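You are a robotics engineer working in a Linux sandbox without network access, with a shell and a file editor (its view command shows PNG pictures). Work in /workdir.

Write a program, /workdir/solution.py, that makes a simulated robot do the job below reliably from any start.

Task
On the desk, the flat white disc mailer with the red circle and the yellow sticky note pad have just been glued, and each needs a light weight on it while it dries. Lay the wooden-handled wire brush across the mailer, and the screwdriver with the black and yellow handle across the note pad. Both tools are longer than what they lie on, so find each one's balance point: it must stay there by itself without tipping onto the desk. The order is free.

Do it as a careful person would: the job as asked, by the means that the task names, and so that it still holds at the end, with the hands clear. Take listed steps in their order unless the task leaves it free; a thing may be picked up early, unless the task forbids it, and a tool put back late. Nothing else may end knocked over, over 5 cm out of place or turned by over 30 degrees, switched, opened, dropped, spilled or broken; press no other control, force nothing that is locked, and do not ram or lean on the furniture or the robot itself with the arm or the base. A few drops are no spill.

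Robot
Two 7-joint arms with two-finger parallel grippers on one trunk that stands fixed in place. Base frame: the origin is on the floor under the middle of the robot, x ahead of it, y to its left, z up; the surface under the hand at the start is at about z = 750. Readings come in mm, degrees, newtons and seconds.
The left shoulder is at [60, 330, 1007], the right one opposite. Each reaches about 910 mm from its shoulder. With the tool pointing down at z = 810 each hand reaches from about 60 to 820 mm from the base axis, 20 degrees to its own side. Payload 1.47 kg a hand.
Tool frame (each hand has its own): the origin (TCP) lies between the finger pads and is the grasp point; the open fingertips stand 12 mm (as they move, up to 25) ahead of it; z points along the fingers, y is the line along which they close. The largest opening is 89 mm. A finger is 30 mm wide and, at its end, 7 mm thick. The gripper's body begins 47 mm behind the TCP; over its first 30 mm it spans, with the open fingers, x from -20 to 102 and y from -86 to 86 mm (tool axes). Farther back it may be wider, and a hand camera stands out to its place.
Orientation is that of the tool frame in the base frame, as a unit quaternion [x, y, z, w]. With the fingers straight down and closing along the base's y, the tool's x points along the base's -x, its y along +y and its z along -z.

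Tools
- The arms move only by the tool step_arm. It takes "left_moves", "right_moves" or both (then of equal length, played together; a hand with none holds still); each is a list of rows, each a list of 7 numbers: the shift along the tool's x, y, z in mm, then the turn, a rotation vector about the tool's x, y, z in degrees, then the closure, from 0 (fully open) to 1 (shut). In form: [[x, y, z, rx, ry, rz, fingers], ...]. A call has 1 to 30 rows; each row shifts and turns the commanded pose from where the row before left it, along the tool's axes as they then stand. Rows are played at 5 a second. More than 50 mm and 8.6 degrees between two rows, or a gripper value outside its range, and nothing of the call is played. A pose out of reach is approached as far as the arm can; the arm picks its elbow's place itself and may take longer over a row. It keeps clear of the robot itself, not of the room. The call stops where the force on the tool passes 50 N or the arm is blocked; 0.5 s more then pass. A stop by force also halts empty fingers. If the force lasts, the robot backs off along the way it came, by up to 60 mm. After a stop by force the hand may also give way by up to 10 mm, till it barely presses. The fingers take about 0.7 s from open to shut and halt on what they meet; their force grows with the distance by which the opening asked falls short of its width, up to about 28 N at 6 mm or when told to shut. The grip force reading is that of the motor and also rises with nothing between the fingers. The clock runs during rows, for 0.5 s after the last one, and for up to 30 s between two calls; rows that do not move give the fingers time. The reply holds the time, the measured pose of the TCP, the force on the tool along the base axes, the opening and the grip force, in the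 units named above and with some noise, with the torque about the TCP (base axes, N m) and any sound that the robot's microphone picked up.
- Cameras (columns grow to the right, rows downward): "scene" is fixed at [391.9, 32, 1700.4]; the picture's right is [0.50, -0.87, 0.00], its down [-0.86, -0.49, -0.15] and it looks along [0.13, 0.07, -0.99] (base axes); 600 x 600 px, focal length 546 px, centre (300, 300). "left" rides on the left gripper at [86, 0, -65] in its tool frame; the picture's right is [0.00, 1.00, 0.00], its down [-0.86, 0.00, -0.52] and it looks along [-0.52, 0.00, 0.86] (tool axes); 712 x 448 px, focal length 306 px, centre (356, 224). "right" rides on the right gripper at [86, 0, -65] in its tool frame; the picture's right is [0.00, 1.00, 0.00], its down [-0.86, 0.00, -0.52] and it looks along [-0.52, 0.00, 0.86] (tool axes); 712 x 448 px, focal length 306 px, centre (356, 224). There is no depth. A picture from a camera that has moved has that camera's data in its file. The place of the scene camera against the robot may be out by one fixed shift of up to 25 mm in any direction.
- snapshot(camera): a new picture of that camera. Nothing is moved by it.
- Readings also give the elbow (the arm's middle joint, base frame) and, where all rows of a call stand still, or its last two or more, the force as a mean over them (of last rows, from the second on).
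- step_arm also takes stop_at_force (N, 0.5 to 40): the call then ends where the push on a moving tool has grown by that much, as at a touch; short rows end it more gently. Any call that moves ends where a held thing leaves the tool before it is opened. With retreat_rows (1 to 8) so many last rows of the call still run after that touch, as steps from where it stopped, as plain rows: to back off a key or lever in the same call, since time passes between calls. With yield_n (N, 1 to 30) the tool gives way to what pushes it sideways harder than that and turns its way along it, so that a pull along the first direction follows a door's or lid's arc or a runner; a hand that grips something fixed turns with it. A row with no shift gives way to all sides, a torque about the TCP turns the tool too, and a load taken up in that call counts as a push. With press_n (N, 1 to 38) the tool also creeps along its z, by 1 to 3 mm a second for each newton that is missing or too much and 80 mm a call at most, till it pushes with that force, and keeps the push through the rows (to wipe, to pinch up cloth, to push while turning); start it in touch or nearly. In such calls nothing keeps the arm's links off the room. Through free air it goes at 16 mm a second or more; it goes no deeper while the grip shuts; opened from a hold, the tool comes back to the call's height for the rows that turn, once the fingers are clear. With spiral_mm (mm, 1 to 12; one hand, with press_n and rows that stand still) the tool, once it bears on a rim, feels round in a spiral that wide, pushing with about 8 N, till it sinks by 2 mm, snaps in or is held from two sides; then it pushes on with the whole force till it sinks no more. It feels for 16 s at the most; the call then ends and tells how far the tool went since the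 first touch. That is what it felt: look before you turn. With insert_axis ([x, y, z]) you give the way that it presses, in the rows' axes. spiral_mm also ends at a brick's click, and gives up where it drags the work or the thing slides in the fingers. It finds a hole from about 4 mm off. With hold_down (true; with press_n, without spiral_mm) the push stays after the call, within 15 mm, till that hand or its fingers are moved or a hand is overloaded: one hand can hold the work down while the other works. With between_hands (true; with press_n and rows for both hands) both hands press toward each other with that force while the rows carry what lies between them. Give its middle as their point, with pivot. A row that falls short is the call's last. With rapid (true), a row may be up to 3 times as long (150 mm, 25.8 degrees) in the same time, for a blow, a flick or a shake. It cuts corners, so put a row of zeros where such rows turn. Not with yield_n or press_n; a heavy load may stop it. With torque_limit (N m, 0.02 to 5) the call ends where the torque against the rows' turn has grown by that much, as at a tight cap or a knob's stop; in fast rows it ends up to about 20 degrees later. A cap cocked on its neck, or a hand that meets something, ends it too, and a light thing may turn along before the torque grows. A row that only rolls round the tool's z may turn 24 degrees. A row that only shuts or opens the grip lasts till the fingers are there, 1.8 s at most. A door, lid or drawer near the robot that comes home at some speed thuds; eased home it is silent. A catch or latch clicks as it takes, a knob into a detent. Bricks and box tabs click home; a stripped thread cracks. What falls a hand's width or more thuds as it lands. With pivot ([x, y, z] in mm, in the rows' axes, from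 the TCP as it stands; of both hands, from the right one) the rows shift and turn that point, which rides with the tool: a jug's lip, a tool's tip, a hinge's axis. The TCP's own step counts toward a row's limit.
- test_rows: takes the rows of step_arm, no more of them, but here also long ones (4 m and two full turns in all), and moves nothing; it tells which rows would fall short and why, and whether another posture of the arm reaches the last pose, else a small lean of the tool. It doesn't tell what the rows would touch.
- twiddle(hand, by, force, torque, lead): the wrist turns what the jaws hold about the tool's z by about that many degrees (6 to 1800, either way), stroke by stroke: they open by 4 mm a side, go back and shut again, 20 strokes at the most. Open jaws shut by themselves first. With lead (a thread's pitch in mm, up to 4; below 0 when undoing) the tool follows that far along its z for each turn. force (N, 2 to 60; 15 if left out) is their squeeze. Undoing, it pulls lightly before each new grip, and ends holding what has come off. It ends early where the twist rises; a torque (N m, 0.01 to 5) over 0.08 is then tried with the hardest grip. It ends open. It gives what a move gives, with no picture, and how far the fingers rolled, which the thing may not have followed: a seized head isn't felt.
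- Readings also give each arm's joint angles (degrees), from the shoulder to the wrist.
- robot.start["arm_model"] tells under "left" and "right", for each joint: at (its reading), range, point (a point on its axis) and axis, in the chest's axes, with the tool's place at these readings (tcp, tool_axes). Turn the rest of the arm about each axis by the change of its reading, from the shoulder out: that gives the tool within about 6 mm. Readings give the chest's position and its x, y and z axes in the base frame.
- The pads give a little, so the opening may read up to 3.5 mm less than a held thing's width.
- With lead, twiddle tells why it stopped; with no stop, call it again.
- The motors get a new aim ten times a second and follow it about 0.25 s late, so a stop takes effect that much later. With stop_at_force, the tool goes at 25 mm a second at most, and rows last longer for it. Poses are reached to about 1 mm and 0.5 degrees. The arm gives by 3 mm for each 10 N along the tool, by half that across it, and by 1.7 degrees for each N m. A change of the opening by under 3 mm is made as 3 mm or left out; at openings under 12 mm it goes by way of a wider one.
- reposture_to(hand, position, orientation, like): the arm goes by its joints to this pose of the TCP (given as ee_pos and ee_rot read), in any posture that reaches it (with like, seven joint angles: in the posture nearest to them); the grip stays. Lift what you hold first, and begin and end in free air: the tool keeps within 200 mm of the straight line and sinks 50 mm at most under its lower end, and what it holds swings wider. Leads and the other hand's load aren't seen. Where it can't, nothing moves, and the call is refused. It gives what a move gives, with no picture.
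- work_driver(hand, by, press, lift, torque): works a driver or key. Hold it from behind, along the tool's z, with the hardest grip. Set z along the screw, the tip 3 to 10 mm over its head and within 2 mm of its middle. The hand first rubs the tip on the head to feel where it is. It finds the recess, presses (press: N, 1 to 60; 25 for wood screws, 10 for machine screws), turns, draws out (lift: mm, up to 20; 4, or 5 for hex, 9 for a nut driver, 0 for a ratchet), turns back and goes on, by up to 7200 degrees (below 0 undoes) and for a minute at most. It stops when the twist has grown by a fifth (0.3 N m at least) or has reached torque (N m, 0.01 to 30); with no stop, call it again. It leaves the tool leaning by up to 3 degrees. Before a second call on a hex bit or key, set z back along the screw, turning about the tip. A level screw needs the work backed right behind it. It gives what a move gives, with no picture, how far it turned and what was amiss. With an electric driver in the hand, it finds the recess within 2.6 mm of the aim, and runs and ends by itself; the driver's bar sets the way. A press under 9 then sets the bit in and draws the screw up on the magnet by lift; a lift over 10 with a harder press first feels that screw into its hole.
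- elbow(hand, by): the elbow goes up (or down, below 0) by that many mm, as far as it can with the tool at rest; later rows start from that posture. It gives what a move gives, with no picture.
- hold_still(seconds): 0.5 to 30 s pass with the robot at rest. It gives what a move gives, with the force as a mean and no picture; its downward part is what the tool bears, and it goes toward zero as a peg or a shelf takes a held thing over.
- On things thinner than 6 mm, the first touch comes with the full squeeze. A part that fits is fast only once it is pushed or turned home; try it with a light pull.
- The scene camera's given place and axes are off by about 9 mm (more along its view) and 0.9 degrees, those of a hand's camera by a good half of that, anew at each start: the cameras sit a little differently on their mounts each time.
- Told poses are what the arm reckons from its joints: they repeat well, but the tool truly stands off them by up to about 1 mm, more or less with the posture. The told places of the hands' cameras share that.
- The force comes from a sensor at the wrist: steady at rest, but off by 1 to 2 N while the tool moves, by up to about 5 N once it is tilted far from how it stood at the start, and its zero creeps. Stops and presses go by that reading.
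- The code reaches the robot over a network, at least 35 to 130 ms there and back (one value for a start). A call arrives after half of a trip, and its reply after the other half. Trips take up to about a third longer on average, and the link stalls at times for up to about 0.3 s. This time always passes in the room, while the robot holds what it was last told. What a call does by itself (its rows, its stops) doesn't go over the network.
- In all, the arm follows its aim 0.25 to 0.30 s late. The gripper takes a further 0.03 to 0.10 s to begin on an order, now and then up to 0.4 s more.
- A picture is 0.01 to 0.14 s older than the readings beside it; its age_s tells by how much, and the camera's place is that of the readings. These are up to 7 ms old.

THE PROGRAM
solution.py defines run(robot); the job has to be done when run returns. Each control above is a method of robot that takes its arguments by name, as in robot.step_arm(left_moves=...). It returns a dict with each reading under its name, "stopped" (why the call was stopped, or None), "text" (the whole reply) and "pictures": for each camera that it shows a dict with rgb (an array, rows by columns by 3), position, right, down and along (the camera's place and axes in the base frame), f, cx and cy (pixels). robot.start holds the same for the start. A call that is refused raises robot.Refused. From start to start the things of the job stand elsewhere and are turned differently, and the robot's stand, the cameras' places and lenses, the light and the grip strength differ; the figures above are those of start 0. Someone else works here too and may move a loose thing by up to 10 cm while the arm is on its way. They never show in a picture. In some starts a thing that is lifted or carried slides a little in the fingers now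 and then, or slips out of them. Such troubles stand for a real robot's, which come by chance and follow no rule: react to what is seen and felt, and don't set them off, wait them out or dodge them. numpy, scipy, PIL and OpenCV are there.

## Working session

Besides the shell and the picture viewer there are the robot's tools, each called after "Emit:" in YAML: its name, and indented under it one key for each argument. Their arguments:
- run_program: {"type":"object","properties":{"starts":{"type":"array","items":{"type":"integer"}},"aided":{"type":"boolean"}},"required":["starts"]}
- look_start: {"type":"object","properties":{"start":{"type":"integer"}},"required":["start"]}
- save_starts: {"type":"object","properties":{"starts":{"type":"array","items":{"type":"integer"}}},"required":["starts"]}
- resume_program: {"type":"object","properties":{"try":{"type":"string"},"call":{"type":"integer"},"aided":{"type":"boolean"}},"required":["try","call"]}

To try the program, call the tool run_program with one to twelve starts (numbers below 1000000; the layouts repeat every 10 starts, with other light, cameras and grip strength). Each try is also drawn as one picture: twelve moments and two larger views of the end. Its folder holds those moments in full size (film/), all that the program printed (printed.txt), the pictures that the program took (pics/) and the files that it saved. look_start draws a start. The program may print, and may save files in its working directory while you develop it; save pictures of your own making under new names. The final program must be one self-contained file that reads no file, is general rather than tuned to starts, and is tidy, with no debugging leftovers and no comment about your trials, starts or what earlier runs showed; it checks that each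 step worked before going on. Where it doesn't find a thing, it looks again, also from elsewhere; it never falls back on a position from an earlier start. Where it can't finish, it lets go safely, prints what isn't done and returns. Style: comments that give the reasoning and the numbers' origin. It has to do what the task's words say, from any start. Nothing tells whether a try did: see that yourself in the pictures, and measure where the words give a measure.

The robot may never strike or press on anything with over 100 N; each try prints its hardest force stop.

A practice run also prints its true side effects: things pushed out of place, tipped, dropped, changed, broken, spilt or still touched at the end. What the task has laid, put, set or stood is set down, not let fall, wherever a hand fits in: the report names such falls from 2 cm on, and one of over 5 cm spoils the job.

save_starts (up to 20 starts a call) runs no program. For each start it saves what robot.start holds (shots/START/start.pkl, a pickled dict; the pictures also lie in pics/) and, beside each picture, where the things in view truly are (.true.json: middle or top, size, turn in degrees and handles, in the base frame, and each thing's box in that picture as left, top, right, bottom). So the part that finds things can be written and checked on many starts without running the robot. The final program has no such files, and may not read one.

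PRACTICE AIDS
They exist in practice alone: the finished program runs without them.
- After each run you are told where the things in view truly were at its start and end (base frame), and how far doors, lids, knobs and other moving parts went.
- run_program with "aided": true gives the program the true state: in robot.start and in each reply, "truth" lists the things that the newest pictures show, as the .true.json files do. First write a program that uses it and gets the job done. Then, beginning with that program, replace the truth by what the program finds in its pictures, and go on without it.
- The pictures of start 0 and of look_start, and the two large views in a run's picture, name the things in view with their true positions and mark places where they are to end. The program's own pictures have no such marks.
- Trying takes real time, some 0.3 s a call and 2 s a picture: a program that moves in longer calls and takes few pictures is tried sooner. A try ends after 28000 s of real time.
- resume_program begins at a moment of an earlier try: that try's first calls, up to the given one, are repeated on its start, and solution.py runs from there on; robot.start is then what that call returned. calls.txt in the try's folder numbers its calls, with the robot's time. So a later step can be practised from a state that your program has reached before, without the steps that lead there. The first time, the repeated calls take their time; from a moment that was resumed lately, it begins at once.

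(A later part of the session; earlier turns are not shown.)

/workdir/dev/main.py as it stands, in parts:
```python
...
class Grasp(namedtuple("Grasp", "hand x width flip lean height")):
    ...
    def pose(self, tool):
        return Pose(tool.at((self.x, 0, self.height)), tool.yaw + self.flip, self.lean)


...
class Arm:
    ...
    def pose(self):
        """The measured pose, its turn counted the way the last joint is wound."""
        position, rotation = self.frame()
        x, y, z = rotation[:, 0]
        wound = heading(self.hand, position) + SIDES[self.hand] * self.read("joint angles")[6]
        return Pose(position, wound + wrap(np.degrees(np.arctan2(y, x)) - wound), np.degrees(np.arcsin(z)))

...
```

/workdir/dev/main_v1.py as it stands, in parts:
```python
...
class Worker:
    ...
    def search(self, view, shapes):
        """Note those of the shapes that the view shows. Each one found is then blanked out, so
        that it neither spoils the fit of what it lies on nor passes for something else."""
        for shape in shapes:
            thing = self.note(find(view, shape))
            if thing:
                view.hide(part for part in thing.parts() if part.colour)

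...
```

Emit:
run_program:
  starts: [12,13,15,20,2,4]
  aided: true

```text
start 12: the program ran to its end; ended at 266 s after 140 calls; force stops 0; side effects: none; picture: runs/010_start12/film.png
truly, at the start (base frame, mm): flat screwdriver middle [483.0, 131.0, 765.0], turned -173.0 degrees; sticky note pad middle [469.0, -189.0, 753.0], turned -74.0 degrees; wire brush middle [803.0, 134.0, 770.0], turned -9.0 degrees; disc mailer middle [689.0, -41.0, 756.0], turned 108.0 degrees; audio mixer guest level knob middle [583.0, -218.0, 788.0], turned to 0.0 degrees (shut 0.0, open 270.0); audio mixer deck level knob middle [583.0, -256.0, 788.0], turned to 0.0 degrees (shut 0.0, open 270.0); audio mixer mic level knob middle [583.0, -180.0, 788.0], turned to 0.0 degrees (shut 0.0, open 270.0); audio mixer guest pan knob middle [608.0, -218.0, 791.0], turned to 135.0 degrees (shut 0.0, open 270.0); audio mixer deck pan knob middle [608.0, -256.0, 791.0], turned to 135.0 degrees (shut 0.0, open 270.0); audio mixer mic pan knob middle [608.0, -180.0, 791.0], turned to 135.0 degrees (shut 0.0, open 270.0); audio mixer computer level knob middle [583.0, -294.0, 788.0], turned to 135.0 degrees (shut 0.0, open 270.0); audio mixer guest bass knob middle [633.0, -218.0, 794.0], turned to 135.0 degrees (shut 0.0, open 270.0); audio mixer deck bass knob middle [633.0, -256.0, 794.0], turned to 135.0 degrees (shut 0.0, open 270.0); audio mixer computer pan knob middle [608.0, -294.0, 791.0], turned to 135.0 degrees (shut 0.0, open 270.0); audio mixer mic bass knob middle [633.0, -180.0, 794.0], turned to 135.0 degrees (shut 0.0, open 270.0); audio mixer guest treble knob middle [659.0, -218.0, 797.0], turned to 135.0 degrees (shut 0.0, open 270.0)
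truly, at the end (base frame, mm): flat screwdriver middle [473.0, -169.0, 771.0], turned 111.0 degrees; sticky note pad middle [469.0, -189.0, 753.0], turned -74.0 degrees; wire brush middle [654.0, -34.0, 782.0], turned -10.0 degrees; disc mailer middle [689.0, -41.0, 756.0], turned 108.0 degrees; audio mixer main fader middle [609.0, -372.0, 792.0], slid to 30.0 (shut 0.0, open 60.0); audio mixer computer level knob middle [583.0, -294.0, 788.0], turned to 135.0 degrees (shut 0.0, open 270.0)
truly, parts that move: audio mixer guest level knob turns from 0 (shut) to 270 (open) degrees: 0 at the start, 0 to 0 on the way, 0 at the end; audio mixer deck level knob turns from 0 (shut) to 270 (open) degrees: 0 at the start, 0 to 0 on the way, 0 at the end; audio mixer mic level knob turns from 0 (shut) to 270 (open) degrees: 0 at the start, 0 to 0 on the way, 0 at the end; audio mixer guest pan knob turns from 0 (shut) to 270 (open) degrees: 135 at the start, 135 to 135 on the way, 135 at the end; audio mixer deck pan knob turns from 0 (shut) to 270 (open) degrees: 135 at the start, 135 to 135 on the way, 135 at the end; audio mixer mic pan knob turns from 0 (shut) to 270 (open) degrees: 135 at the start, 135 to 135 on the way, 135 at the end; audio mixer computer level knob turns from 0 (shut) to 270 (open) degrees: 135 at the start, 135 to 135 on the way, 135 at the end; audio mixer guest bass knob turns from 0 (shut) to 270 (open) degrees: 135 at the start, 135 to 135 on the way, 135 at the end
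Setback: the wire brush slid in the fingers.
Setback: the wire brush slid in the fingers.
Done: the screwdriver across the note pad.
Done: the wire brush across the disc mailer.

start 13: the program ran to its end; ended at 323 s after 171 calls; force stops 0; side effects: none; picture: runs/010_start13/film.png
truly, at the start (base frame, mm): flat screwdriver middle [387.0, 106.0, 765.0], turned 91.0 degrees; sticky note pad middle [351.0, -159.0, 753.0], turned -34.0 degrees; wire brush middle [629.0, 202.0, 770.0], turned 11.0 degrees; disc mailer middle [521.0, 54.0, 756.0], turned -174.0 degrees; audio mixer mic level knob middle [483.0, -130.0, 788.0], turned to 0.0 degrees (shut 0.0, open 270.0); audio mixer mic pan knob middle [508.0, -130.0, 791.0], turned to 135.0 degrees (shut 0.0, open 270.0); audio mixer guest level knob middle [483.0, -168.0, 788.0], turned to 0.0 degrees (shut 0.0, open 270.0); audio mixer mic bass knob middle [533.0, -130.0, 794.0], turned to 135.0 degrees (shut 0.0, open 270.0); audio mixer guest pan knob middle [508.0, -168.0, 791.0], turned to 135.0 degrees (shut 0.0, open 270.0); audio mixer guest bass knob middle [533.0, -168.0, 794.0], turned to 135.0 degrees (shut 0.0, open 270.0); audio mixer mic treble knob middle [559.0, -130.0, 797.0], turned to 135.0 degrees (shut 0.0, open 270.0); audio mixer deck level knob middle [483.0, -206.0, 788.0], turned to 0.0 degrees (shut 0.0, open 270.0); audio mixer deck pan knob middle [508.0, -206.0, 791.0], turned to 135.0 degrees (shut 0.0, open 270.0); audio mixer guest treble knob middle [559.0, -168.0, 797.0], turned to 135.0 degrees (shut 0.0, open 270.0); audio mixer deck bass knob middle [533.0, -206.0, 794.0], turned to 135.0 degrees (shut 0.0, open 270.0); audio mixer mic gain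 knob middle [584.0, -130.0, 800.0], turned to 0.0 degrees (shut 0.0, open 270.0)
truly, at the end (base frame, mm): flat screwdriver middle [342.0, -141.0, 771.0], turned 151.0 degrees; sticky note pad middle [351.0, -158.0, 753.0], turned -34.0 degrees; wire brush middle [478.0, 52.0, 782.0], turned 8.0 degrees; disc mailer middle [520.0, 54.0, 756.0], turned -174.0 degrees; remote control power key middle [614.0, 423.0, 976.0], slid to -0.0 (shut 0.0, open 3.0); remote control input key middle [651.0, 416.0, 976.0], slid to -0.0 (shut 0.0, open 3.0); audio mixer main fader middle [509.0, -322.0, 792.0], slid to 30.0 (shut 0.0, open 60.0); audio mixer computer level knob middle [483.0, -244.0, 788.0], turned to 135.0 degrees (shut 0.0, open 270.0); remote control louder key middle [685.0, 410.0, 976.0], slid to -0.0 (shut 0.0, open 3.0); audio mixer computer pan knob middle [508.0, -244.0, 791.0], turned to 135.0 degrees (shut 0.0, open 270.0); remote control middle [685.0, 410.0, 963.0], turned 80.0 degrees; audio mixer phones knob middle [579.0, -322.0, 799.0], turned to 0.0 degrees (shut 0.0, open 270.0); audio mixer deck level knob middle [483.0, -206.0, 788.0], turned to 0.0 degrees (shut 0.0, open 270.0); audio mixer computer bass knob middle [533.0, -244.0, 794.0], turned to 135.0 degrees (shut 0.0, open 270.0); audio mixer deck pan knob middle [508.0, -206.0, 791.0], turned to 135.0 degrees (shut 0.0, open 270.0); audio mixer phantom key middle [582.0, -287.0, 796.0], slid to -0.0 (shut 0.0, open 3.0)
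truly, parts that move: audio mixer mic level knob turns from 0 (shut) to 270 (open) degrees: 0 at the start, 0 to 0 on the way, 0 at the end; audio mixer mic pan knob turns from 0 (shut) to 270 (open) degrees: 135 at the start, 135 to 135 on the way, 135 at the end; audio mixer guest level knob turns from 0 (shut) to 270 (open) degrees: 0 at the start, 0 to 0 on the way, 0 at the end; audio mixer mic bass knob turns from 0 (shut) to 270 (open) degrees: 135 at the start, 135 to 135 on the way, 135 at the end; audio mixer guest pan knob turns from 0 (shut) to 270 (open) degrees: 135 at the start, 135 to 135 on the way, 135 at the end; audio mixer guest bass knob turns from 0 (shut) to 270 (open) degrees: 135 at the start, 135 to 135 on the way, 135 at the end; audio mixer mic treble knob turns from 0 (shut) to 270 (open) degrees: 135 at the start, 135 to 135 on the way, 135 at the end; audio mixer deck level knob turns from 0 (shut) to 270 (open) degrees: 0 at the start, 0 to 0 on the way, 0 at the end
Setback: the fingers did not close on the screwdriver as planned.
Setback: the screwdriver slid in the fingers.
Setback: the wire brush slid in the fingers.
Done: the screwdriver across the note pad.
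Done: the wire brush across the disc mailer.

start 15: the program ran to its end; ended at 339 s after 173 calls; force stops 0; side effects: none; picture: runs/010_start15/film.png
truly, at the start (base frame, mm): flat screwdriver middle [339.0, 66.0, 765.0], turned -70.0 degrees; sticky note pad middle [428.0, -96.0, 753.0], turned 98.0 degrees; wire brush middle [624.0, 147.0, 770.0], turned -6.0 degrees; disc mailer middle [597.0, -41.0, 756.0], turned 97.0 degrees; audio mixer mic level knob middle [483.0, -180.0, 788.0], turned to 0.0 degrees (shut 0.0, open 270.0); audio mixer mic pan knob middle [508.0, -180.0, 791.0], turned to 135.0 degrees (shut 0.0, open 270.0); remote control power key middle [614.0, 373.0, 976.0], slid to -0.0 (shut 0.0, open 3.0); audio mixer mic bass knob middle [533.0, -180.0, 794.0], turned to 135.0 degrees (shut 0.0, open 270.0); audio mixer guest level knob middle [483.0, -218.0, 788.0], turned to 0.0 degrees (shut 0.0, open 270.0); audio mixer guest pan knob middle [508.0, -218.0, 791.0], turned to 135.0 degrees (shut 0.0, open 270.0); audio mixer mic treble knob middle [559.0, -180.0, 797.0], turned to 135.0 degrees (shut 0.0, open 270.0); audio mixer guest bass knob middle [533.0, -218.0, 794.0], turned to 135.0 degrees (shut 0.0, open 270.0); audio mixer deck level knob middle [483.0, -256.0, 788.0], turned to 0.0 degrees (shut 0.0, open 270.0); audio mixer guest treble knob middle [559.0, -218.0, 797.0], turned to 135.0 degrees (shut 0.0, open 270.0); audio mixer mic gain knob middle [584.0, -180.0, 800.0], turned to 0.0 degrees (shut 0.0, open 270.0); audio mixer deck pan knob middle [508.0, -256.0, 791.0], turned to 135.0 degrees (shut 0.0, open 270.0)
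truly, at the end (base frame, mm): flat screwdriver middle [417.0, -115.0, 771.0], turned -88.0 degrees; sticky note pad middle [429.0, -96.0, 753.0], turned 98.0 degrees; wire brush middle [572.0, -14.0, 776.0], turned -32.0 degrees; disc mailer middle [597.0, -41.0, 756.0], turned 97.0 degrees; remote control power key middle [614.0, 373.0, 976.0], slid to -0.0 (shut 0.0, open 3.0); audio mixer main fader middle [509.0, -372.0, 792.0], slid to 30.0 (shut 0.0, open 60.0); audio mixer computer level knob middle [483.0, -294.0, 788.0], turned to 135.0 degrees (shut 0.0, open 270.0); remote control input key middle [651.0, 366.0, 976.0], slid to -0.0 (shut 0.0, open 3.0); audio mixer computer pan knob middle [508.0, -294.0, 791.0], turned to 135.0 degrees (shut 0.0, open 270.0); audio mixer deck level knob middle [483.0, -256.0, 788.0], turned to 0.0 degrees (shut 0.0, open 270.0); audio mixer computer bass knob middle [533.0, -294.0, 794.0], turned to 135.0 degrees (shut 0.0, open 270.0); audio mixer deck pan knob middle [508.0, -256.0, 791.0], turned to 135.0 degrees (shut 0.0, open 270.0); audio mixer phones knob middle [579.0, -372.0, 799.0], turned to 0.0 degrees (shut 0.0, open 270.0); audio mixer guest level knob middle [483.0, -218.0, 788.0], turned to 0.0 degrees (shut 0.0, open 270.0); audio mixer computer treble knob middle [559.0, -294.0, 797.0], turned to 135.0 degrees (shut 0.0, open 270.0); remote control louder key middle [685.0, 360.0, 976.0], slid to -0.0 (shut 0.0, open 3.0)
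truly, parts that move: audio mixer mic level knob turns from 0 (shut) to 270 (open) degrees: 0 at the start, 0 to 0 on the way, 0 at the end; audio mixer mic pan knob turns from 0 (shut) to 270 (open) degrees: 135 at the start, 135 to 135 on the way, 135 at the end; remote control power key slides from 0 (shut) to 3 (open) mm: -0 at the start, -0 to -0 on the way, -0 at the end; audio mixer mic bass knob turns from 0 (shut) to 270 (open) degrees: 135 at the start, 135 to 135 on the way, 135 at the end; audio mixer guest level knob turns from 0 (shut) to 270 (open) degrees: 0 at the start, 0 to 0 on the way, 0 at the end; audio mixer guest pan knob turns from 0 (shut) to 270 (open) degrees: 135 at the start, 135 to 135 on the way, 135 at the end; audio mixer mic treble knob turns from 0 (shut) to 270 (open) degrees: 135 at the start, 135 to 135 on the way, 135 at the end; audio mixer guest bass knob turns from 0 (shut) to 270 (open) degrees: 135 at the start, 135 to 135 on the way, 135 at the end
Setback: the wire brush slid in the fingers.
Setback: the wire brush slid in the fingers.
Setback: the wire brush slid in the fingers.
Done: the screwdriver across the note pad.
Done: the wire brush across the disc mailer.

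start 20: the program ran to its end; ended at 242 s after 137 calls; force stops 0; side effects: none; picture: runs/010_start20/film.png
truly, at the start (base frame, mm): flat screwdriver middle [469.0, 165.0, 765.0], turned 92.0 degrees; sticky note pad middle [448.0, -13.0, 753.0], turned -44.0 degrees; wire brush middle [742.0, 184.0, 770.0], turned -10.0 degrees; disc mailer middle [712.0, 30.0, 756.0], turned 116.0 degrees; audio mixer mic level knob middle [583.0, -130.0, 788.0], turned to 0.0 degrees (shut 0.0, open 270.0); audio mixer guest level knob middle [583.0, -168.0, 788.0], turned to 0.0 degrees (shut 0.0, open 270.0); audio mixer mic pan knob middle [608.0, -130.0, 791.0], turned to 135.0 degrees (shut 0.0, open 270.0); audio mixer deck level knob middle [583.0, -206.0, 788.0], turned to 0.0 degrees (shut 0.0, open 270.0); audio mixer guest pan knob middle [608.0, -168.0, 791.0], turned to 135.0 degrees (shut 0.0, open 270.0); audio mixer mic bass knob middle [633.0, -130.0, 794.0], turned to 135.0 degrees (shut 0.0, open 270.0); audio mixer deck pan knob middle [608.0, -206.0, 791.0], turned to 135.0 degrees (shut 0.0, open 270.0); audio mixer computer level knob middle [583.0, -244.0, 788.0], turned to 135.0 degrees (shut 0.0, open 270.0); audio mixer guest bass knob middle [633.0, -168.0, 794.0], turned to 135.0 degrees (shut 0.0, open 270.0); audio mixer computer pan knob middle [608.0, -244.0, 791.0], turned to 135.0 degrees (shut 0.0, open 270.0); audio mixer deck bass knob middle [633.0, -206.0, 794.0], turned to 135.0 degrees (shut 0.0, open 270.0); audio mixer mic treble knob middle [659.0, -130.0, 797.0], turned to 135.0 degrees (shut 0.0, open 270.0)
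truly, at the end (base frame, mm): flat screwdriver middle [446.0, 8.0, 771.0], turned 138.0 degrees; sticky note pad middle [448.0, -13.0, 753.0], turned -44.0 degrees; wire brush middle [677.0, 35.0, 782.0], turned -10.0 degrees; disc mailer middle [712.0, 30.0, 756.0], turned 116.0 degrees
truly, parts that move: audio mixer mic level knob turns from 0 (shut) to 270 (open) degrees: 0 at the start, 0 to 0 on the way, 0 at the end; audio mixer guest level knob turns from 0 (shut) to 270 (open) degrees: 0 at the start, 0 to 0 on the way, 0 at the end; audio mixer mic pan knob turns from 0 (shut) to 270 (open) degrees: 135 at the start, 135 to 135 on the way, 135 at the end; audio mixer deck level knob turns from 0 (shut) to 270 (open) degrees: 0 at the start, 0 to 0 on the way, 0 at the end; audio mixer guest pan knob turns from 0 (shut) to 270 (open) degrees: 135 at the start, 135 to 135 on the way, 135 at the end; audio mixer mic bass knob turns from 0 (shut) to 270 (open) degrees: 135 at the start, 135 to 135 on the way, 135 at the end; audio mixer deck pan knob turns from 0 (shut) to 270 (open) degrees: 135 at the start, 135 to 135 on the way, 135 at the end; audio mixer computer level knob turns from 0 (shut) to 270 (open) degrees: 135 at the start, 135 to 135 on the way, 135 at the end
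Setback: the screwdriver slid in the fingers.
Setback: the wire brush slid in the fingers.
Done: the screwdriver across the note pad.
Done: the wire brush across the disc mailer.

start 2: the program ran to its end; ended at 319 s after 166 calls; force stops 0; side effects: none; picture: runs/010_start2/film.png
truly, at the start (base frame, mm): flat screwdriver middle [483.0, 131.0, 765.0], turned -173.0 degrees; sticky note pad middle [469.0, -189.0, 753.0], turned -74.0 degrees; wire brush middle [803.0, 134.0, 770.0], turned -9.0 degrees; disc mailer middle [689.0, -41.0, 756.0], turned 108.0 degrees; audio mixer mic level knob middle [583.0, -180.0, 788.0], turned to 0.0 degrees (shut 0.0, open 270.0); audio mixer guest level knob middle [583.0, -218.0, 788.0], turned to 0.0 degrees (shut 0.0, open 270.0); audio mixer mic pan knob middle [608.0, -180.0, 791.0], turned to 135.0 degrees (shut 0.0, open 270.0); audio mixer deck level knob middle [583.0, -256.0, 788.0], turned to 0.0 degrees (shut 0.0, open 270.0); audio mixer guest pan knob middle [608.0, -218.0, 791.0], turned to 135.0 degrees (shut 0.0, open 270.0); audio mixer mic bass knob middle [633.0, -180.0, 794.0], turned to 135.0 degrees (shut 0.0, open 270.0); audio mixer deck pan knob middle [608.0, -256.0, 791.0], turned to 135.0 degrees (shut 0.0, open 270.0); audio mixer computer level knob middle [583.0, -294.0, 788.0], turned to 135.0 degrees (shut 0.0, open 270.0); audio mixer guest bass knob middle [633.0, -218.0, 794.0], turned to 135.0 degrees (shut 0.0, open 270.0); audio mixer deck bass knob middle [633.0, -256.0, 794.0], turned to 135.0 degrees (shut 0.0, open 270.0); audio mixer mic treble knob middle [659.0, -180.0, 797.0], turned to 135.0 degrees (shut 0.0, open 270.0); audio mixer computer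 pan knob middle [608.0, -294.0, 791.0], turned to 135.0 degrees (shut 0.0, open 270.0)
truly, at the end (base frame, mm): flat screwdriver middle [475.0, -168.0, 771.0], turned 110.0 degrees; sticky note pad middle [469.0, -190.0, 753.0], turned -74.0 degrees; wire brush middle [652.0, -39.0, 782.0], turned -10.0 degrees; disc mailer middle [688.0, -46.0, 756.0], turned 108.0 degrees; audio mixer main fader middle [609.0, -372.0, 792.0], slid to 30.0 (shut 0.0, open 60.0); audio mixer computer level knob middle [583.0, -294.0, 788.0], turned to 135.0 degrees (shut 0.0, open 270.0)
truly, parts that move: audio mixer mic level knob turns from 0 (shut) to 270 (open) degrees: 0 at the start, 0 to 0 on the way, 0 at the end; audio mixer guest level knob turns from 0 (shut) to 270 (open) degrees: 0 at the start, 0 to 0 on the way, 0 at the end; audio mixer mic pan knob turns from 0 (shut) to 270 (open) degrees: 135 at the start, 135 to 135 on the way, 135 at the end; audio mixer deck level knob turns from 0 (shut) to 270 (open) degrees: 0 at the start, 0 to 0 on the way, 0 at the end; audio mixer guest pan knob turns from 0 (shut) to 270 (open) degrees: 135 at the start, 135 to 135 on the way, 135 at the end; audio mixer mic bass knob turns from 0 (shut) to 270 (open) degrees: 135 at the start, 135 to 135 on the way, 135 at the end; audio mixer deck pan knob turns from 0 (shut) to 270 (open) degrees: 135 at the start, 135 to 135 on the way, 135 at the end; audio mixer computer level knob turns from 0 (shut) to 270 (open) degrees: 135 at the start, 135 to 135 on the way, 135 at the end
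Setback: the wire brush slid in the fingers.
Setback: the wire brush slid in the fingers.
Setback: the wire brush slid in the fingers.
Done: the screwdriver across the note pad.
Done: the wire brush across the disc mailer.

start 4: the program ran to its end; ended at 302 s after 165 calls; force stops 0; side effects: none; picture: runs/010_start4/film.png
truly, at the start (base frame, mm): flat screwdriver middle [442.0, 39.0, 765.0], turned -110.0 degrees; sticky note pad middle [488.0, -270.0, 753.0], turned 95.0 degrees; wire brush middle [775.0, 186.0, 770.0], turned 7.0 degrees; disc mailer middle [586.0, 41.0, 756.0], turned 177.0 degrees; audio mixer computer level knob middle [583.0, -244.0, 788.0], turned to 135.0 degrees (shut 0.0, open 270.0); audio mixer deck level knob middle [583.0, -206.0, 788.0], turned to 0.0 degrees (shut 0.0, open 270.0); audio mixer computer pan knob middle [608.0, -244.0, 791.0], turned to 135.0 degrees (shut 0.0, open 270.0); audio mixer guest level knob middle [583.0, -168.0, 788.0], turned to 0.0 degrees (shut 0.0, open 270.0); audio mixer deck pan knob middle [608.0, -206.0, 791.0], turned to 135.0 degrees (shut 0.0, open 270.0); audio mixer guest pan knob middle [608.0, -168.0, 791.0], turned to 135.0 degrees (shut 0.0, open 270.0); audio mixer computer bass knob middle [633.0, -244.0, 794.0], turned to 135.0 degrees (shut 0.0, open 270.0); audio mixer main fader middle [609.0, -322.0, 792.0], slid to 30.0 (shut 0.0, open 60.0); audio mixer deck bass knob middle [633.0, -206.0, 794.0], turned to 135.0 degrees (shut 0.0, open 270.0); audio mixer mic level knob middle [583.0, -130.0, 788.0], turned to 0.0 degrees (shut 0.0, open 270.0); audio mixer guest bass knob middle [633.0, -168.0, 794.0], turned to 135.0 degrees (shut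 0.0, open 270.0); audio mixer mic pan knob middle [608.0, -130.0, 791.0], turned to 135.0 degrees (shut 0.0, open 270.0)
truly, at the end (base frame, mm): flat screwdriver middle [476.0, -287.0, 771.0], turned -80.0 degrees; sticky note pad middle [488.0, -270.0, 753.0], turned 95.0 degrees; wire brush middle [549.0, 33.0, 782.0], turned 10.0 degrees; disc mailer middle [586.0, 41.0, 756.0], turned 177.0 degrees
truly, parts that move: audio mixer computer level knob turns from 0 (shut) to 270 (open) degrees: 135 at the start, 135 to 135 on the way, 135 at the end; audio mixer deck level knob turns from 0 (shut) to 270 (open) degrees: 0 at the start, 0 to 0 on the way, 0 at the end; audio mixer computer pan knob turns from 0 (shut) to 270 (open) degrees: 135 at the start, 135 to 135 on the way, 135 at the end; audio mixer guest level knob turns from 0 (shut) to 270 (open) degrees: 0 at the start, 0 to 0 on the way, 0 at the end; audio mixer deck pan knob turns from 0 (shut) to 270 (open) degrees: 135 at the start, 135 to 135 on the way, 135 at the end; audio mixer guest pan knob turns from 0 (shut) to 270 (open) degrees: 135 at the start, 135 to 135 on the way, 135 at the end; audio mixer computer bass knob turns from 0 (shut) to 270 (open) degrees: 135 at the start, 135 to 135 on the way, 135 at the end; audio mixer main fader slides from 0 (shut) to 60 (open) mm: 30 at the start, 30 to 30 on the way, 30 at the end
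Setback: the screwdriver slid in the fingers.
Setback: the wire brush slid in the fingers.
Done: the screwdriver across the note pad.
Done: the wire brush across the disc mailer.
```

```bash
cd /workdir; cp dev/main.py dev/main_v3.py; cat > dev/carry.py <<'E'
"""Compact trace of the carries: measured sag against the true in-hand pose."""
import sys,glob,re,numpy as np
for d in sorted(glob.glob(f'/workdir/runs/{sys.argv[1]}')):
    o=''; 
    for l in open(d+'/log.txt'):
        w=l.split()
        if l.startswith('# TRUTH'):
            v=[np.array(x.replace(',',' ').split(),float) for x in re.findall(r'\[(.*?)\]',l)]; tilt=re.search(r'tilt (\d+)',l)[1]
            if w[2] in('flat','wire'):
                k=(round(v[1][2]/2),int(tilt)//2)
                if k!=globals().get('pk'): o+=f' <z{v[1][2]-750:.0f} t{tilt}>'
                pk=k
            else: o+=f' <{w[3]} MOVED {np.linalg.norm(v[1]-v[0]):.0f}>'
        elif l.startswith('# sag'): o+=f' {float(w[2]):.0f}'
        elif l.startswith('# has_moved True'): o+=' BASEMOVED'
        elif l.startswith('# choose'): ch=re.search(r'\(.*?\)',l)[0]
        elif l.startswith('    '):
            wd=re.search(r' w (\S+)',l)[1]; z=float(l.split(']')[0].split()[-1])-750
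            if w[2]=='take_hold/grip': o+=f'\n  {w[0]} {ch} w{wd}'
            if 'stopped' in l: o+=f' [{w[2].split("/")[0]} {"LEFT" if "left the tool" in l else "touch"} z{z:.0f} w{wd}]'
    print(d.split('/')[-1],o)
E
python3 dev/carry.py '010*'
```

```text
010_start12  <z16 t2>
  52.5 ('left', -42, 33, 180, 0, 29) w33.2 <z31 t3> -0 <z27 t10> -0 -0 -0 <z28 t10> -0 <z27 t10> -0 -0 -0 -0 <z21 t10> [set_down touch z39 w31.9] <z21 t0>
  122.0 ('left', -25, 21, 0, 16, 29) w20.1 <z24 t1> 21 <z20 t0> [get_free touch z47 w20.1] [get_free touch z47 w20.1]
  166.7 ('left', -25, 21, 0, 16, 29) w19.5 <z42 t0> 0 0 <z20 t0> 27 [get_free touch z50 w19.5] <z20 t2> [get_free touch z49 w19.5] <z20 t0>
  219.2 ('left', 35, 30, 0, 24, 29) w29.4 <z40 t1> 0 <z42 t1> 0 0 0 1 <z40 t0> 1 <z42 t1> 1 0 <z32 t0> [set_down touch z42 w29.4]
010_start13  <z15 t2> [take_hold touch z36 w49.3] <z15 t0>
  54.4 ('left', -42, 33, 180, 0, 29) w0.0
  95.1 ('left', -42, 33, 180, 0, 29) w33.3 <z31 t1> -0 <z15 t1> 27 [get_free touch z46 w28.5] <z16 t1> [get_free touch z46 w28.5] <z15 t0>
  147.2 ('left', -42, 33, 180, 0, 29) w33.3 <z31 t0> -0 -0 -0 -0 -0 <z30 t3> -1 -0 -0 -0 -0 <z30 t6> -0 -0 <z22 t6> [set_down touch z36 w32.3] <z21 t0>
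  216.5 ('left', 35, 30, 0, 0, 29) w29.6 <z43 t1> 0 0 0 0 0 <z32 t0> 13 [get_free touch z52 w29.6] [get_free touch z52 w29.6] [take_hold touch z32 w46.1]
  283.0 ('left', 35, 30, 0, 24, 29) w29.6 <z54 t0> 0 0 0 0 0 0 <z40 t0> <z32 t0>
010_start15  <z15 t1>
  65.3 ('left', -42, 33, 0, 0, 29) w33.2 <z31 t1> -0 -0 -0 -0 <z32 t1> -0 <z31 t1> -0 -0 <z31 t2> -0 <z31 t1> -0 <z32 t1> <z32 t2> -0 <z31 t2> -0 <z21 t1> [set_down touch z36 w33.2] <z20 t0>
  137.6 ('left', 35, 30, 0, 0, 29) w29.6 <z42 t1> 0 <z20 t0> 22 [get_free touch z51 w29.9] [get_free touch z50 w29.9]
  184.6 ('left', -25, 21, 0, 0, 29) w20.1 <z40 t1> 0 <z39 t5> 11 <z36 t4> [get_free touch z48 w19.6] <z32 t0> [get_free touch z42 w19.2] <z27 t29> <z14 t83> <z15 t85>
  239.3 ('left', -20, 14, 0, 0, 29) w13.9 <z37 t85> 0 <z37 t86> 0 <z36 t86> 7 <z15 t86> [get_free touch z28 w13.9] <z14 t83> <z14 t86>
  298.5 ('left', -20, 14, 0, 0, 29) w13.9 <z37 t86> 0 0 <z36 t86> 0 <z37 t86> 0 0 <z36 t86> 3 <z37 t86> 0 <z26 t86> [set_down touch z41 w13.9] <z26 t83>
010_start2  <z15 t1>
  53.2 ('left', -42, 33, 180, 0, 29) w33.1 <z32 t1> -0 <z30 t0> -0 -0 -0 -0 -0 -0 -0 -0 -0 <z21 t1> [set_down touch z35 w33.1]
  124.6 ('left', -25, 21, 0, 16, 29) w20.7 <z31 t5> 19 <z20 t1> [get_free touch z39 w21.2] [get_free touch z38 w21.2]
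  172.4 ('left', -25, 21, 0, 16, 29) w20.0 <z42 t1> 0 0 0 <z40 t4> 10 <z22 t1> [get_free touch z32 w19.6] <z20 t0> <mailer MOVED 5>
  229.9 ('left', 35, 30, 0, 24, 29) w29.7 <z41 t0> 0 0 1 <z34 t3> 6 [get_free touch z48 w29.7] <z32 t0> [get_free touch z46 w29.7]
  287.9 ('left', 35, 30, 0, 16, 29) w29.7 <z42 t0> 0 0 <z38 t1> 4 4 4 <z32 t1> [set_down touch z45 w29.7]
010_start20  <z15 t1>
  59.8 ('left', -42, 33, 180, 0, 29) w32.8 <z31 t1> -0 -0 <z15 t22> 13 [get_free touch z45 w29.5] [get_free touch z45 w29.5]
  110.8 ('left', -42, 33, 180, 0, 29) w33.1 <z31 t22> -0 -0 -0 -0 -0 -0 -0 -0 -0 -0 -0 <z21 t22> [set_down touch z35 w33.1]
  175.1 ('left', 35, 30, 0, 8, 29) w29.5 <z41 t0> 0 0 0 0 0 1 1 <z36 t1> 6 <z32 t1> [get_free touch z47 w29.5] [get_free touch z47 w29.5]
010_start4  <z15 t1>
  55.4 ('right', -42, 33, 180, 0, 29) w32.8 <z31 t2> -0 <z15 t0> 24 [get_free touch z45 w29.2] <z16 t1> [get_free touch z45 w29.2] <z15 t0>
  105.3 ('right', -42, 33, 180, 0, 29) w32.8 <z31 t1> -0 <z31 t2> -0 -0 <z31 t1> -0 <z31 t2> -0 <z32 t2> -0 <z30 t2> -0 -0 -0 -0 -0 -0 -0 -0 -0 -0 <z21 t2> [set_down touch z35 w32.8] <z21 t0>
  187.2 ('left', 35, 30, 0, 16, 29) w29.6 <z41 t1> 0 <z36 t1> 6 <z35 t1> 6 <z36 t1> 6 6 6 6 7 <z32 t1> [get_free touch z47 w29.6] [get_free touch z46 w29.6] <z34 t6>
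  260.0 ('left', 35, 30, 0, 0, 29) w29.2 <z55 t6> 0 0 0 <z56 t6> 0 <z54 t6> 0 0 <z43 t6> [set_down touch z39 w29.2] <z32 t0>
```

```bash
cd /workdir; grep -n "" runs/010_start13/log.txt | sed -n 36,56p | cut -c1-170; python3 dev/digest.py '010*' | sed 's/MOVED [a-z]* \[[^]]*\] yaw [-0-9]* tilt [0-9]* after \(carry\|get_free\|set_down\)[a-z_/]*;//g; s/STOP@[^;]*;//g; s/touch z[0-9.]*;//g; s/SLIDE[^;]*;//g; s/  */ /g' | cut -c1-900
```

```text
36:# choose ('left', -42, 33, 180, 0, 29) -> [ 343. -139.  756.] 151 slant 5 (0.6s)
37:    45.4 l reach_for/move [387.6, 62.7, 839.1] F [-0.1, 0.1, 0.4] w 48.8 [30, 3, 9, 137, 0, 40, -50] 
38:  snap 8 left reach_for/look
39:# find screwdriver [387.2 106.1 750. ] 90.7 s=0.40 ERR [ 0.1 -0.2] -0.3 tilt 0 (0.9s)
40:# choose ('left', -42, 33, 180, 0, 29) -> [ 343. -139.  756.] 151 slant 5 (0.5s)
41:    48.3 l reach_for/move [387.7, 64.2, 839.0] F [-0.1, 0.0, 0.1] w 48.8 [30, 3, 9, 137, -1, 40, -50] 
42:# TRUTH flat screwdriver [387.0, 106.0, 765.0] 91.0 -> [358.0, 38.0, 765.0] 91.0 tilt 2 
43:    51.7 l take_hold/lower [388.4, 64.4, 785.7] F [-0.9, 0.2, 1.4] w 49.3 [30, 10, 8, 139, -3, 31, -48] stopped in row 14 (left hand): the force on the tool changed by
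44:# TRUTH flat screwdriver [358.0, 38.0, 765.0] 91.0 -> [358.0, 37.0, 765.0] 91.0 tilt 0 
45:    53.0 l take_hold/move [387.1, 63.9, 787.9] F [-0.4, 0.1, 0.2] w 48.8 [30, 10, 8, 139, -3, 32, -48] 
46:    54.4 l take_hold/grip [387.1, 63.9, 787.9] F [-0.4, 0.1, 0.2] w 0.0 [30, 10, 8, 139, -3, 32, -48] 
47:    57.1 l survey/scene/park/rise [387.2, 64.0, 970.7] F [-0.3, 0.0, 0.4] w 0.0 [30, -9, 9, 126, 2, 63, -51] 
48:    60.0 l survey/scene/park [470.2, 99.8, 1029.9] F [-0.1, -0.1, 0.0] w 88.8 [22, -2, 7, 108, 0, 73, 0] 
49:    62.6 l survey/scene/park/reposture [280.1, 450.0, 1079.7] F [0.0, 0.0, 0.5] w 88.8 [-28, -45, 0, 135, 0, 89, -88] 
50:  snap 9 scene survey/scene
51:# find screwdriver [348.   42.6 750. ] 93.3 s=0.50 ERR [5.7 9.9] 2.3 tilt 0 (1.5s)
52:# find wire brush [623.8 214.6 750. ] 11.6 s=0.65 ERR [-2.7 13.4] 0.6 tilt 0 (1.6s)
53:# find disc mailer [513.9  62.3 750. ] -172.9 s=0.73 ERR [ 6.2 -9. ] 1.1 tilt 0 (1.7s)
54:# find note pad [ 345.9 -156.1  750. ] 56.9 s=0.73 ERR [-5.9 -0.4] 90.9 tilt 0 (0.8s)
55:# choose ('left', -42, 33, 180, 0, 29) -> [ 337. -136.  756.] 152 slant 5 (0.5s)
56:    71.3 l inspect/look_down/move/reposture [470.1, 99.6, 1030.2] F [0.3, -0.3, 0.7] w 88.8 [26, -2, 3, 108, 0, 73, 0] 
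010_start2 curl looks 1 sights 0 | MOVED screwdriver [ 0. 1. 17.] yaw 0 tilt 1 after take_hold/grip; 10:carry note None; 11:carry note None; 18:carry note s=0.23 e=1 a=4; 19:carry note None; True [-6.2 13.6 6.; MOVED brush [ 0. 1. 11.] yaw 1 tilt 5 after take_hold/grip; MOVED brush [ 0. -1. 22.] yaw 0 tilt 1 after take_hold/grip; 32:carry disc None; 33:carry disc s=0.23 e=1 a=1; MOVED brush [ 0. 0. 21.] yaw 0 tilt 0 after take_hold/grip; 41:carry disc None; 42:carry disc s=0.27 e=2 a=0; MOVED brush [ 0. -1. 10.] yaw 0 tilt 0 after take_hold/grip; True [ 0.1 -1.5 12.
010_start4 curl looks 2 sights 0 | MOVED screwdriver [ 0. 0. 16.] yaw 0 tilt 2 after take_hold/grip; 10:carry note None; MOVED screwdriver [ 0. 0. 16.] yaw -1 tilt 1 after take_hold/grip; 18:carry note None; 19:carry note None; 20:carry note None; 21:carry note None; 22:carry note None; 23:carry note None; 24:carry note None; 25:carry note None; 26:carry note None; 27:carry note None; 28:carry note None; 29:carry note s=0.27 e=2 a=0; 31:carry note s=0.25 e=1 a=0; 32:carry note None; 33:carry note None; True [-2.9 13.8 6.; MOVED brush [ 1. 1. 21.] yaw 1 tilt 1 after take_hold/grip; 40:carry disc None; 41:carry disc None; 42:carry disc None; 43:carry disc None; 44:carry disc None; 45:carry disc None; 46:carry disc None; MOVED brush [-1. 0. 21.] yaw 0 tilt 6 after take_hold/grip; 53:carry disc None; 54:carry disc None; 55:carry disc None; 56:carry disc None; 57:carry disc s=0.26 e=3 a=0; Tr
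010_start12 curl looks 1 sights 0 | MOVED screwdriver [-1. -1. 15.] yaw 1 tilt 3 after take_hold/grip; 10:carry note None; 11:carry note None; 17:carry note s=0.30 e=1 a=5; 18:carry note None; True [-5.5 10.9 6.; MOVED brush [4. 0. 4.] yaw 0 tilt 1 after take_hold/grip; MOVED brush [ 0. 0. 22.] yaw 1 tilt 0 after take_hold/grip; 31:carry disc None; 32:carry disc None; MOVED brush [ 0. 2. 20.] yaw -1 tilt 1 after take_hold/grip; 39:carry disc None; 40:carry disc None; 41:carry disc s=0.22 e=3 a=0; True [-0.2 -1.8 12.
010_start13 curl looks 3 sights 0 | MOVED screwdriver [-29. -68. 0.] yaw 0 tilt 2 after reach_for/move; MOVED screwdriver [-1. -1. 16.] yaw 0 tilt 1 after take_hold/grip; 15:carry note None; MOVED screwdriver [-1. 1. 16.] yaw 0 tilt 0 after take_hold/grip; 23:carry note s=0.24 e=1 a=0; 31:carry note s=0.33 e=1 a=5; 32:carry note s=0.29 e=1 a=5; 33:carry note s=0.23 e=1 a=5; 34:carry note None; True [-3.9 10.4 6.; MOVED brush [-1. 0. 23.] yaw 0 tilt 1 after take_hold/grip; 41:carry disc None; 42:carry disc None; 43:carry disc None; 44:carry disc None; 45:carry disc None; 50:reach_for wire s=0.31 e=5 a=0; MOVED brush [-1. 0. 22.] yaw 1 tilt 0 after take_hold/grip; 52:carry disc None; 53:carry disc None; 54:carry disc None; 55:carry disc s=0.25 e=3 a=1; True [ 4.6 -4.1 12.
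010_start15 curl looks 1 sights 0 | MOVED screwdriver [ 0. 0. 16.] yaw 0 tilt 1 after take_hold/grip; 10:carry note None; 11:carry note None; 12:carry note None; 13:carry note None; 14:carry note None; True [-5. 13.4 6.; MOVED brush [-10. -69. 0.] yaw 7 tilt 0 after inspect/look_down/move; MOVED brush [ 1. 0. 22.] yaw 0 tilt 1 after take_hold/grip; 28:carry disc s=0.29 e=6 a=0; MOVED brush [ 0. 0. 20.] yaw 0 tilt 1 after take_hold/grip; 39:inspect wire s=0.38 e=8 a=0; 40:reach_for wire s=0.41 e=8 a=0; MOVED brush [0. 1. 1.] yaw -2 tilt 85 after take_hold/lower; MOVED brush [-1. 0. 22.] yaw 0 tilt 85 after take_hold/grip; 47:inspect wire s=0.32 e=9 a=0; 48:reach_for wire s=0.38 e=9 a=0; MOVED brush [0. 0. 0.] yaw -2 tilt 86 after take_hold/lower; MOVED brush [ 0. 1. 23.] yaw 0 tilt 86 after take_hold/grip; 57:verify wire s=0.33 e=9 a=0; True [-0.2 0. 12.
010_start20 curl looks 2 sights 0 | MOVED screwdriver [ 0. -1. 16.] yaw 0 tilt 1 after take_hold/grip; 10:carry note None; MOVED screwdriver [ 1. -2. 16.] yaw 0 tilt 22 after take_hold/grip; 26:carry note s=0.32 e=1 a=4; 27:carry note s=0.28 e=1 a=4; 28:carry note s=0.24 e=2 a=3; 29:carry note None; True [-3.2 13.9 6.; MOVED brush [ 0. 1. 21.] yaw 0 tilt 0 after take_hold/grip; 36:carry disc None; 37:carry disc None; 38:carry disc None; 39:carry disc None; True [-1.4 -1. 12.
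```

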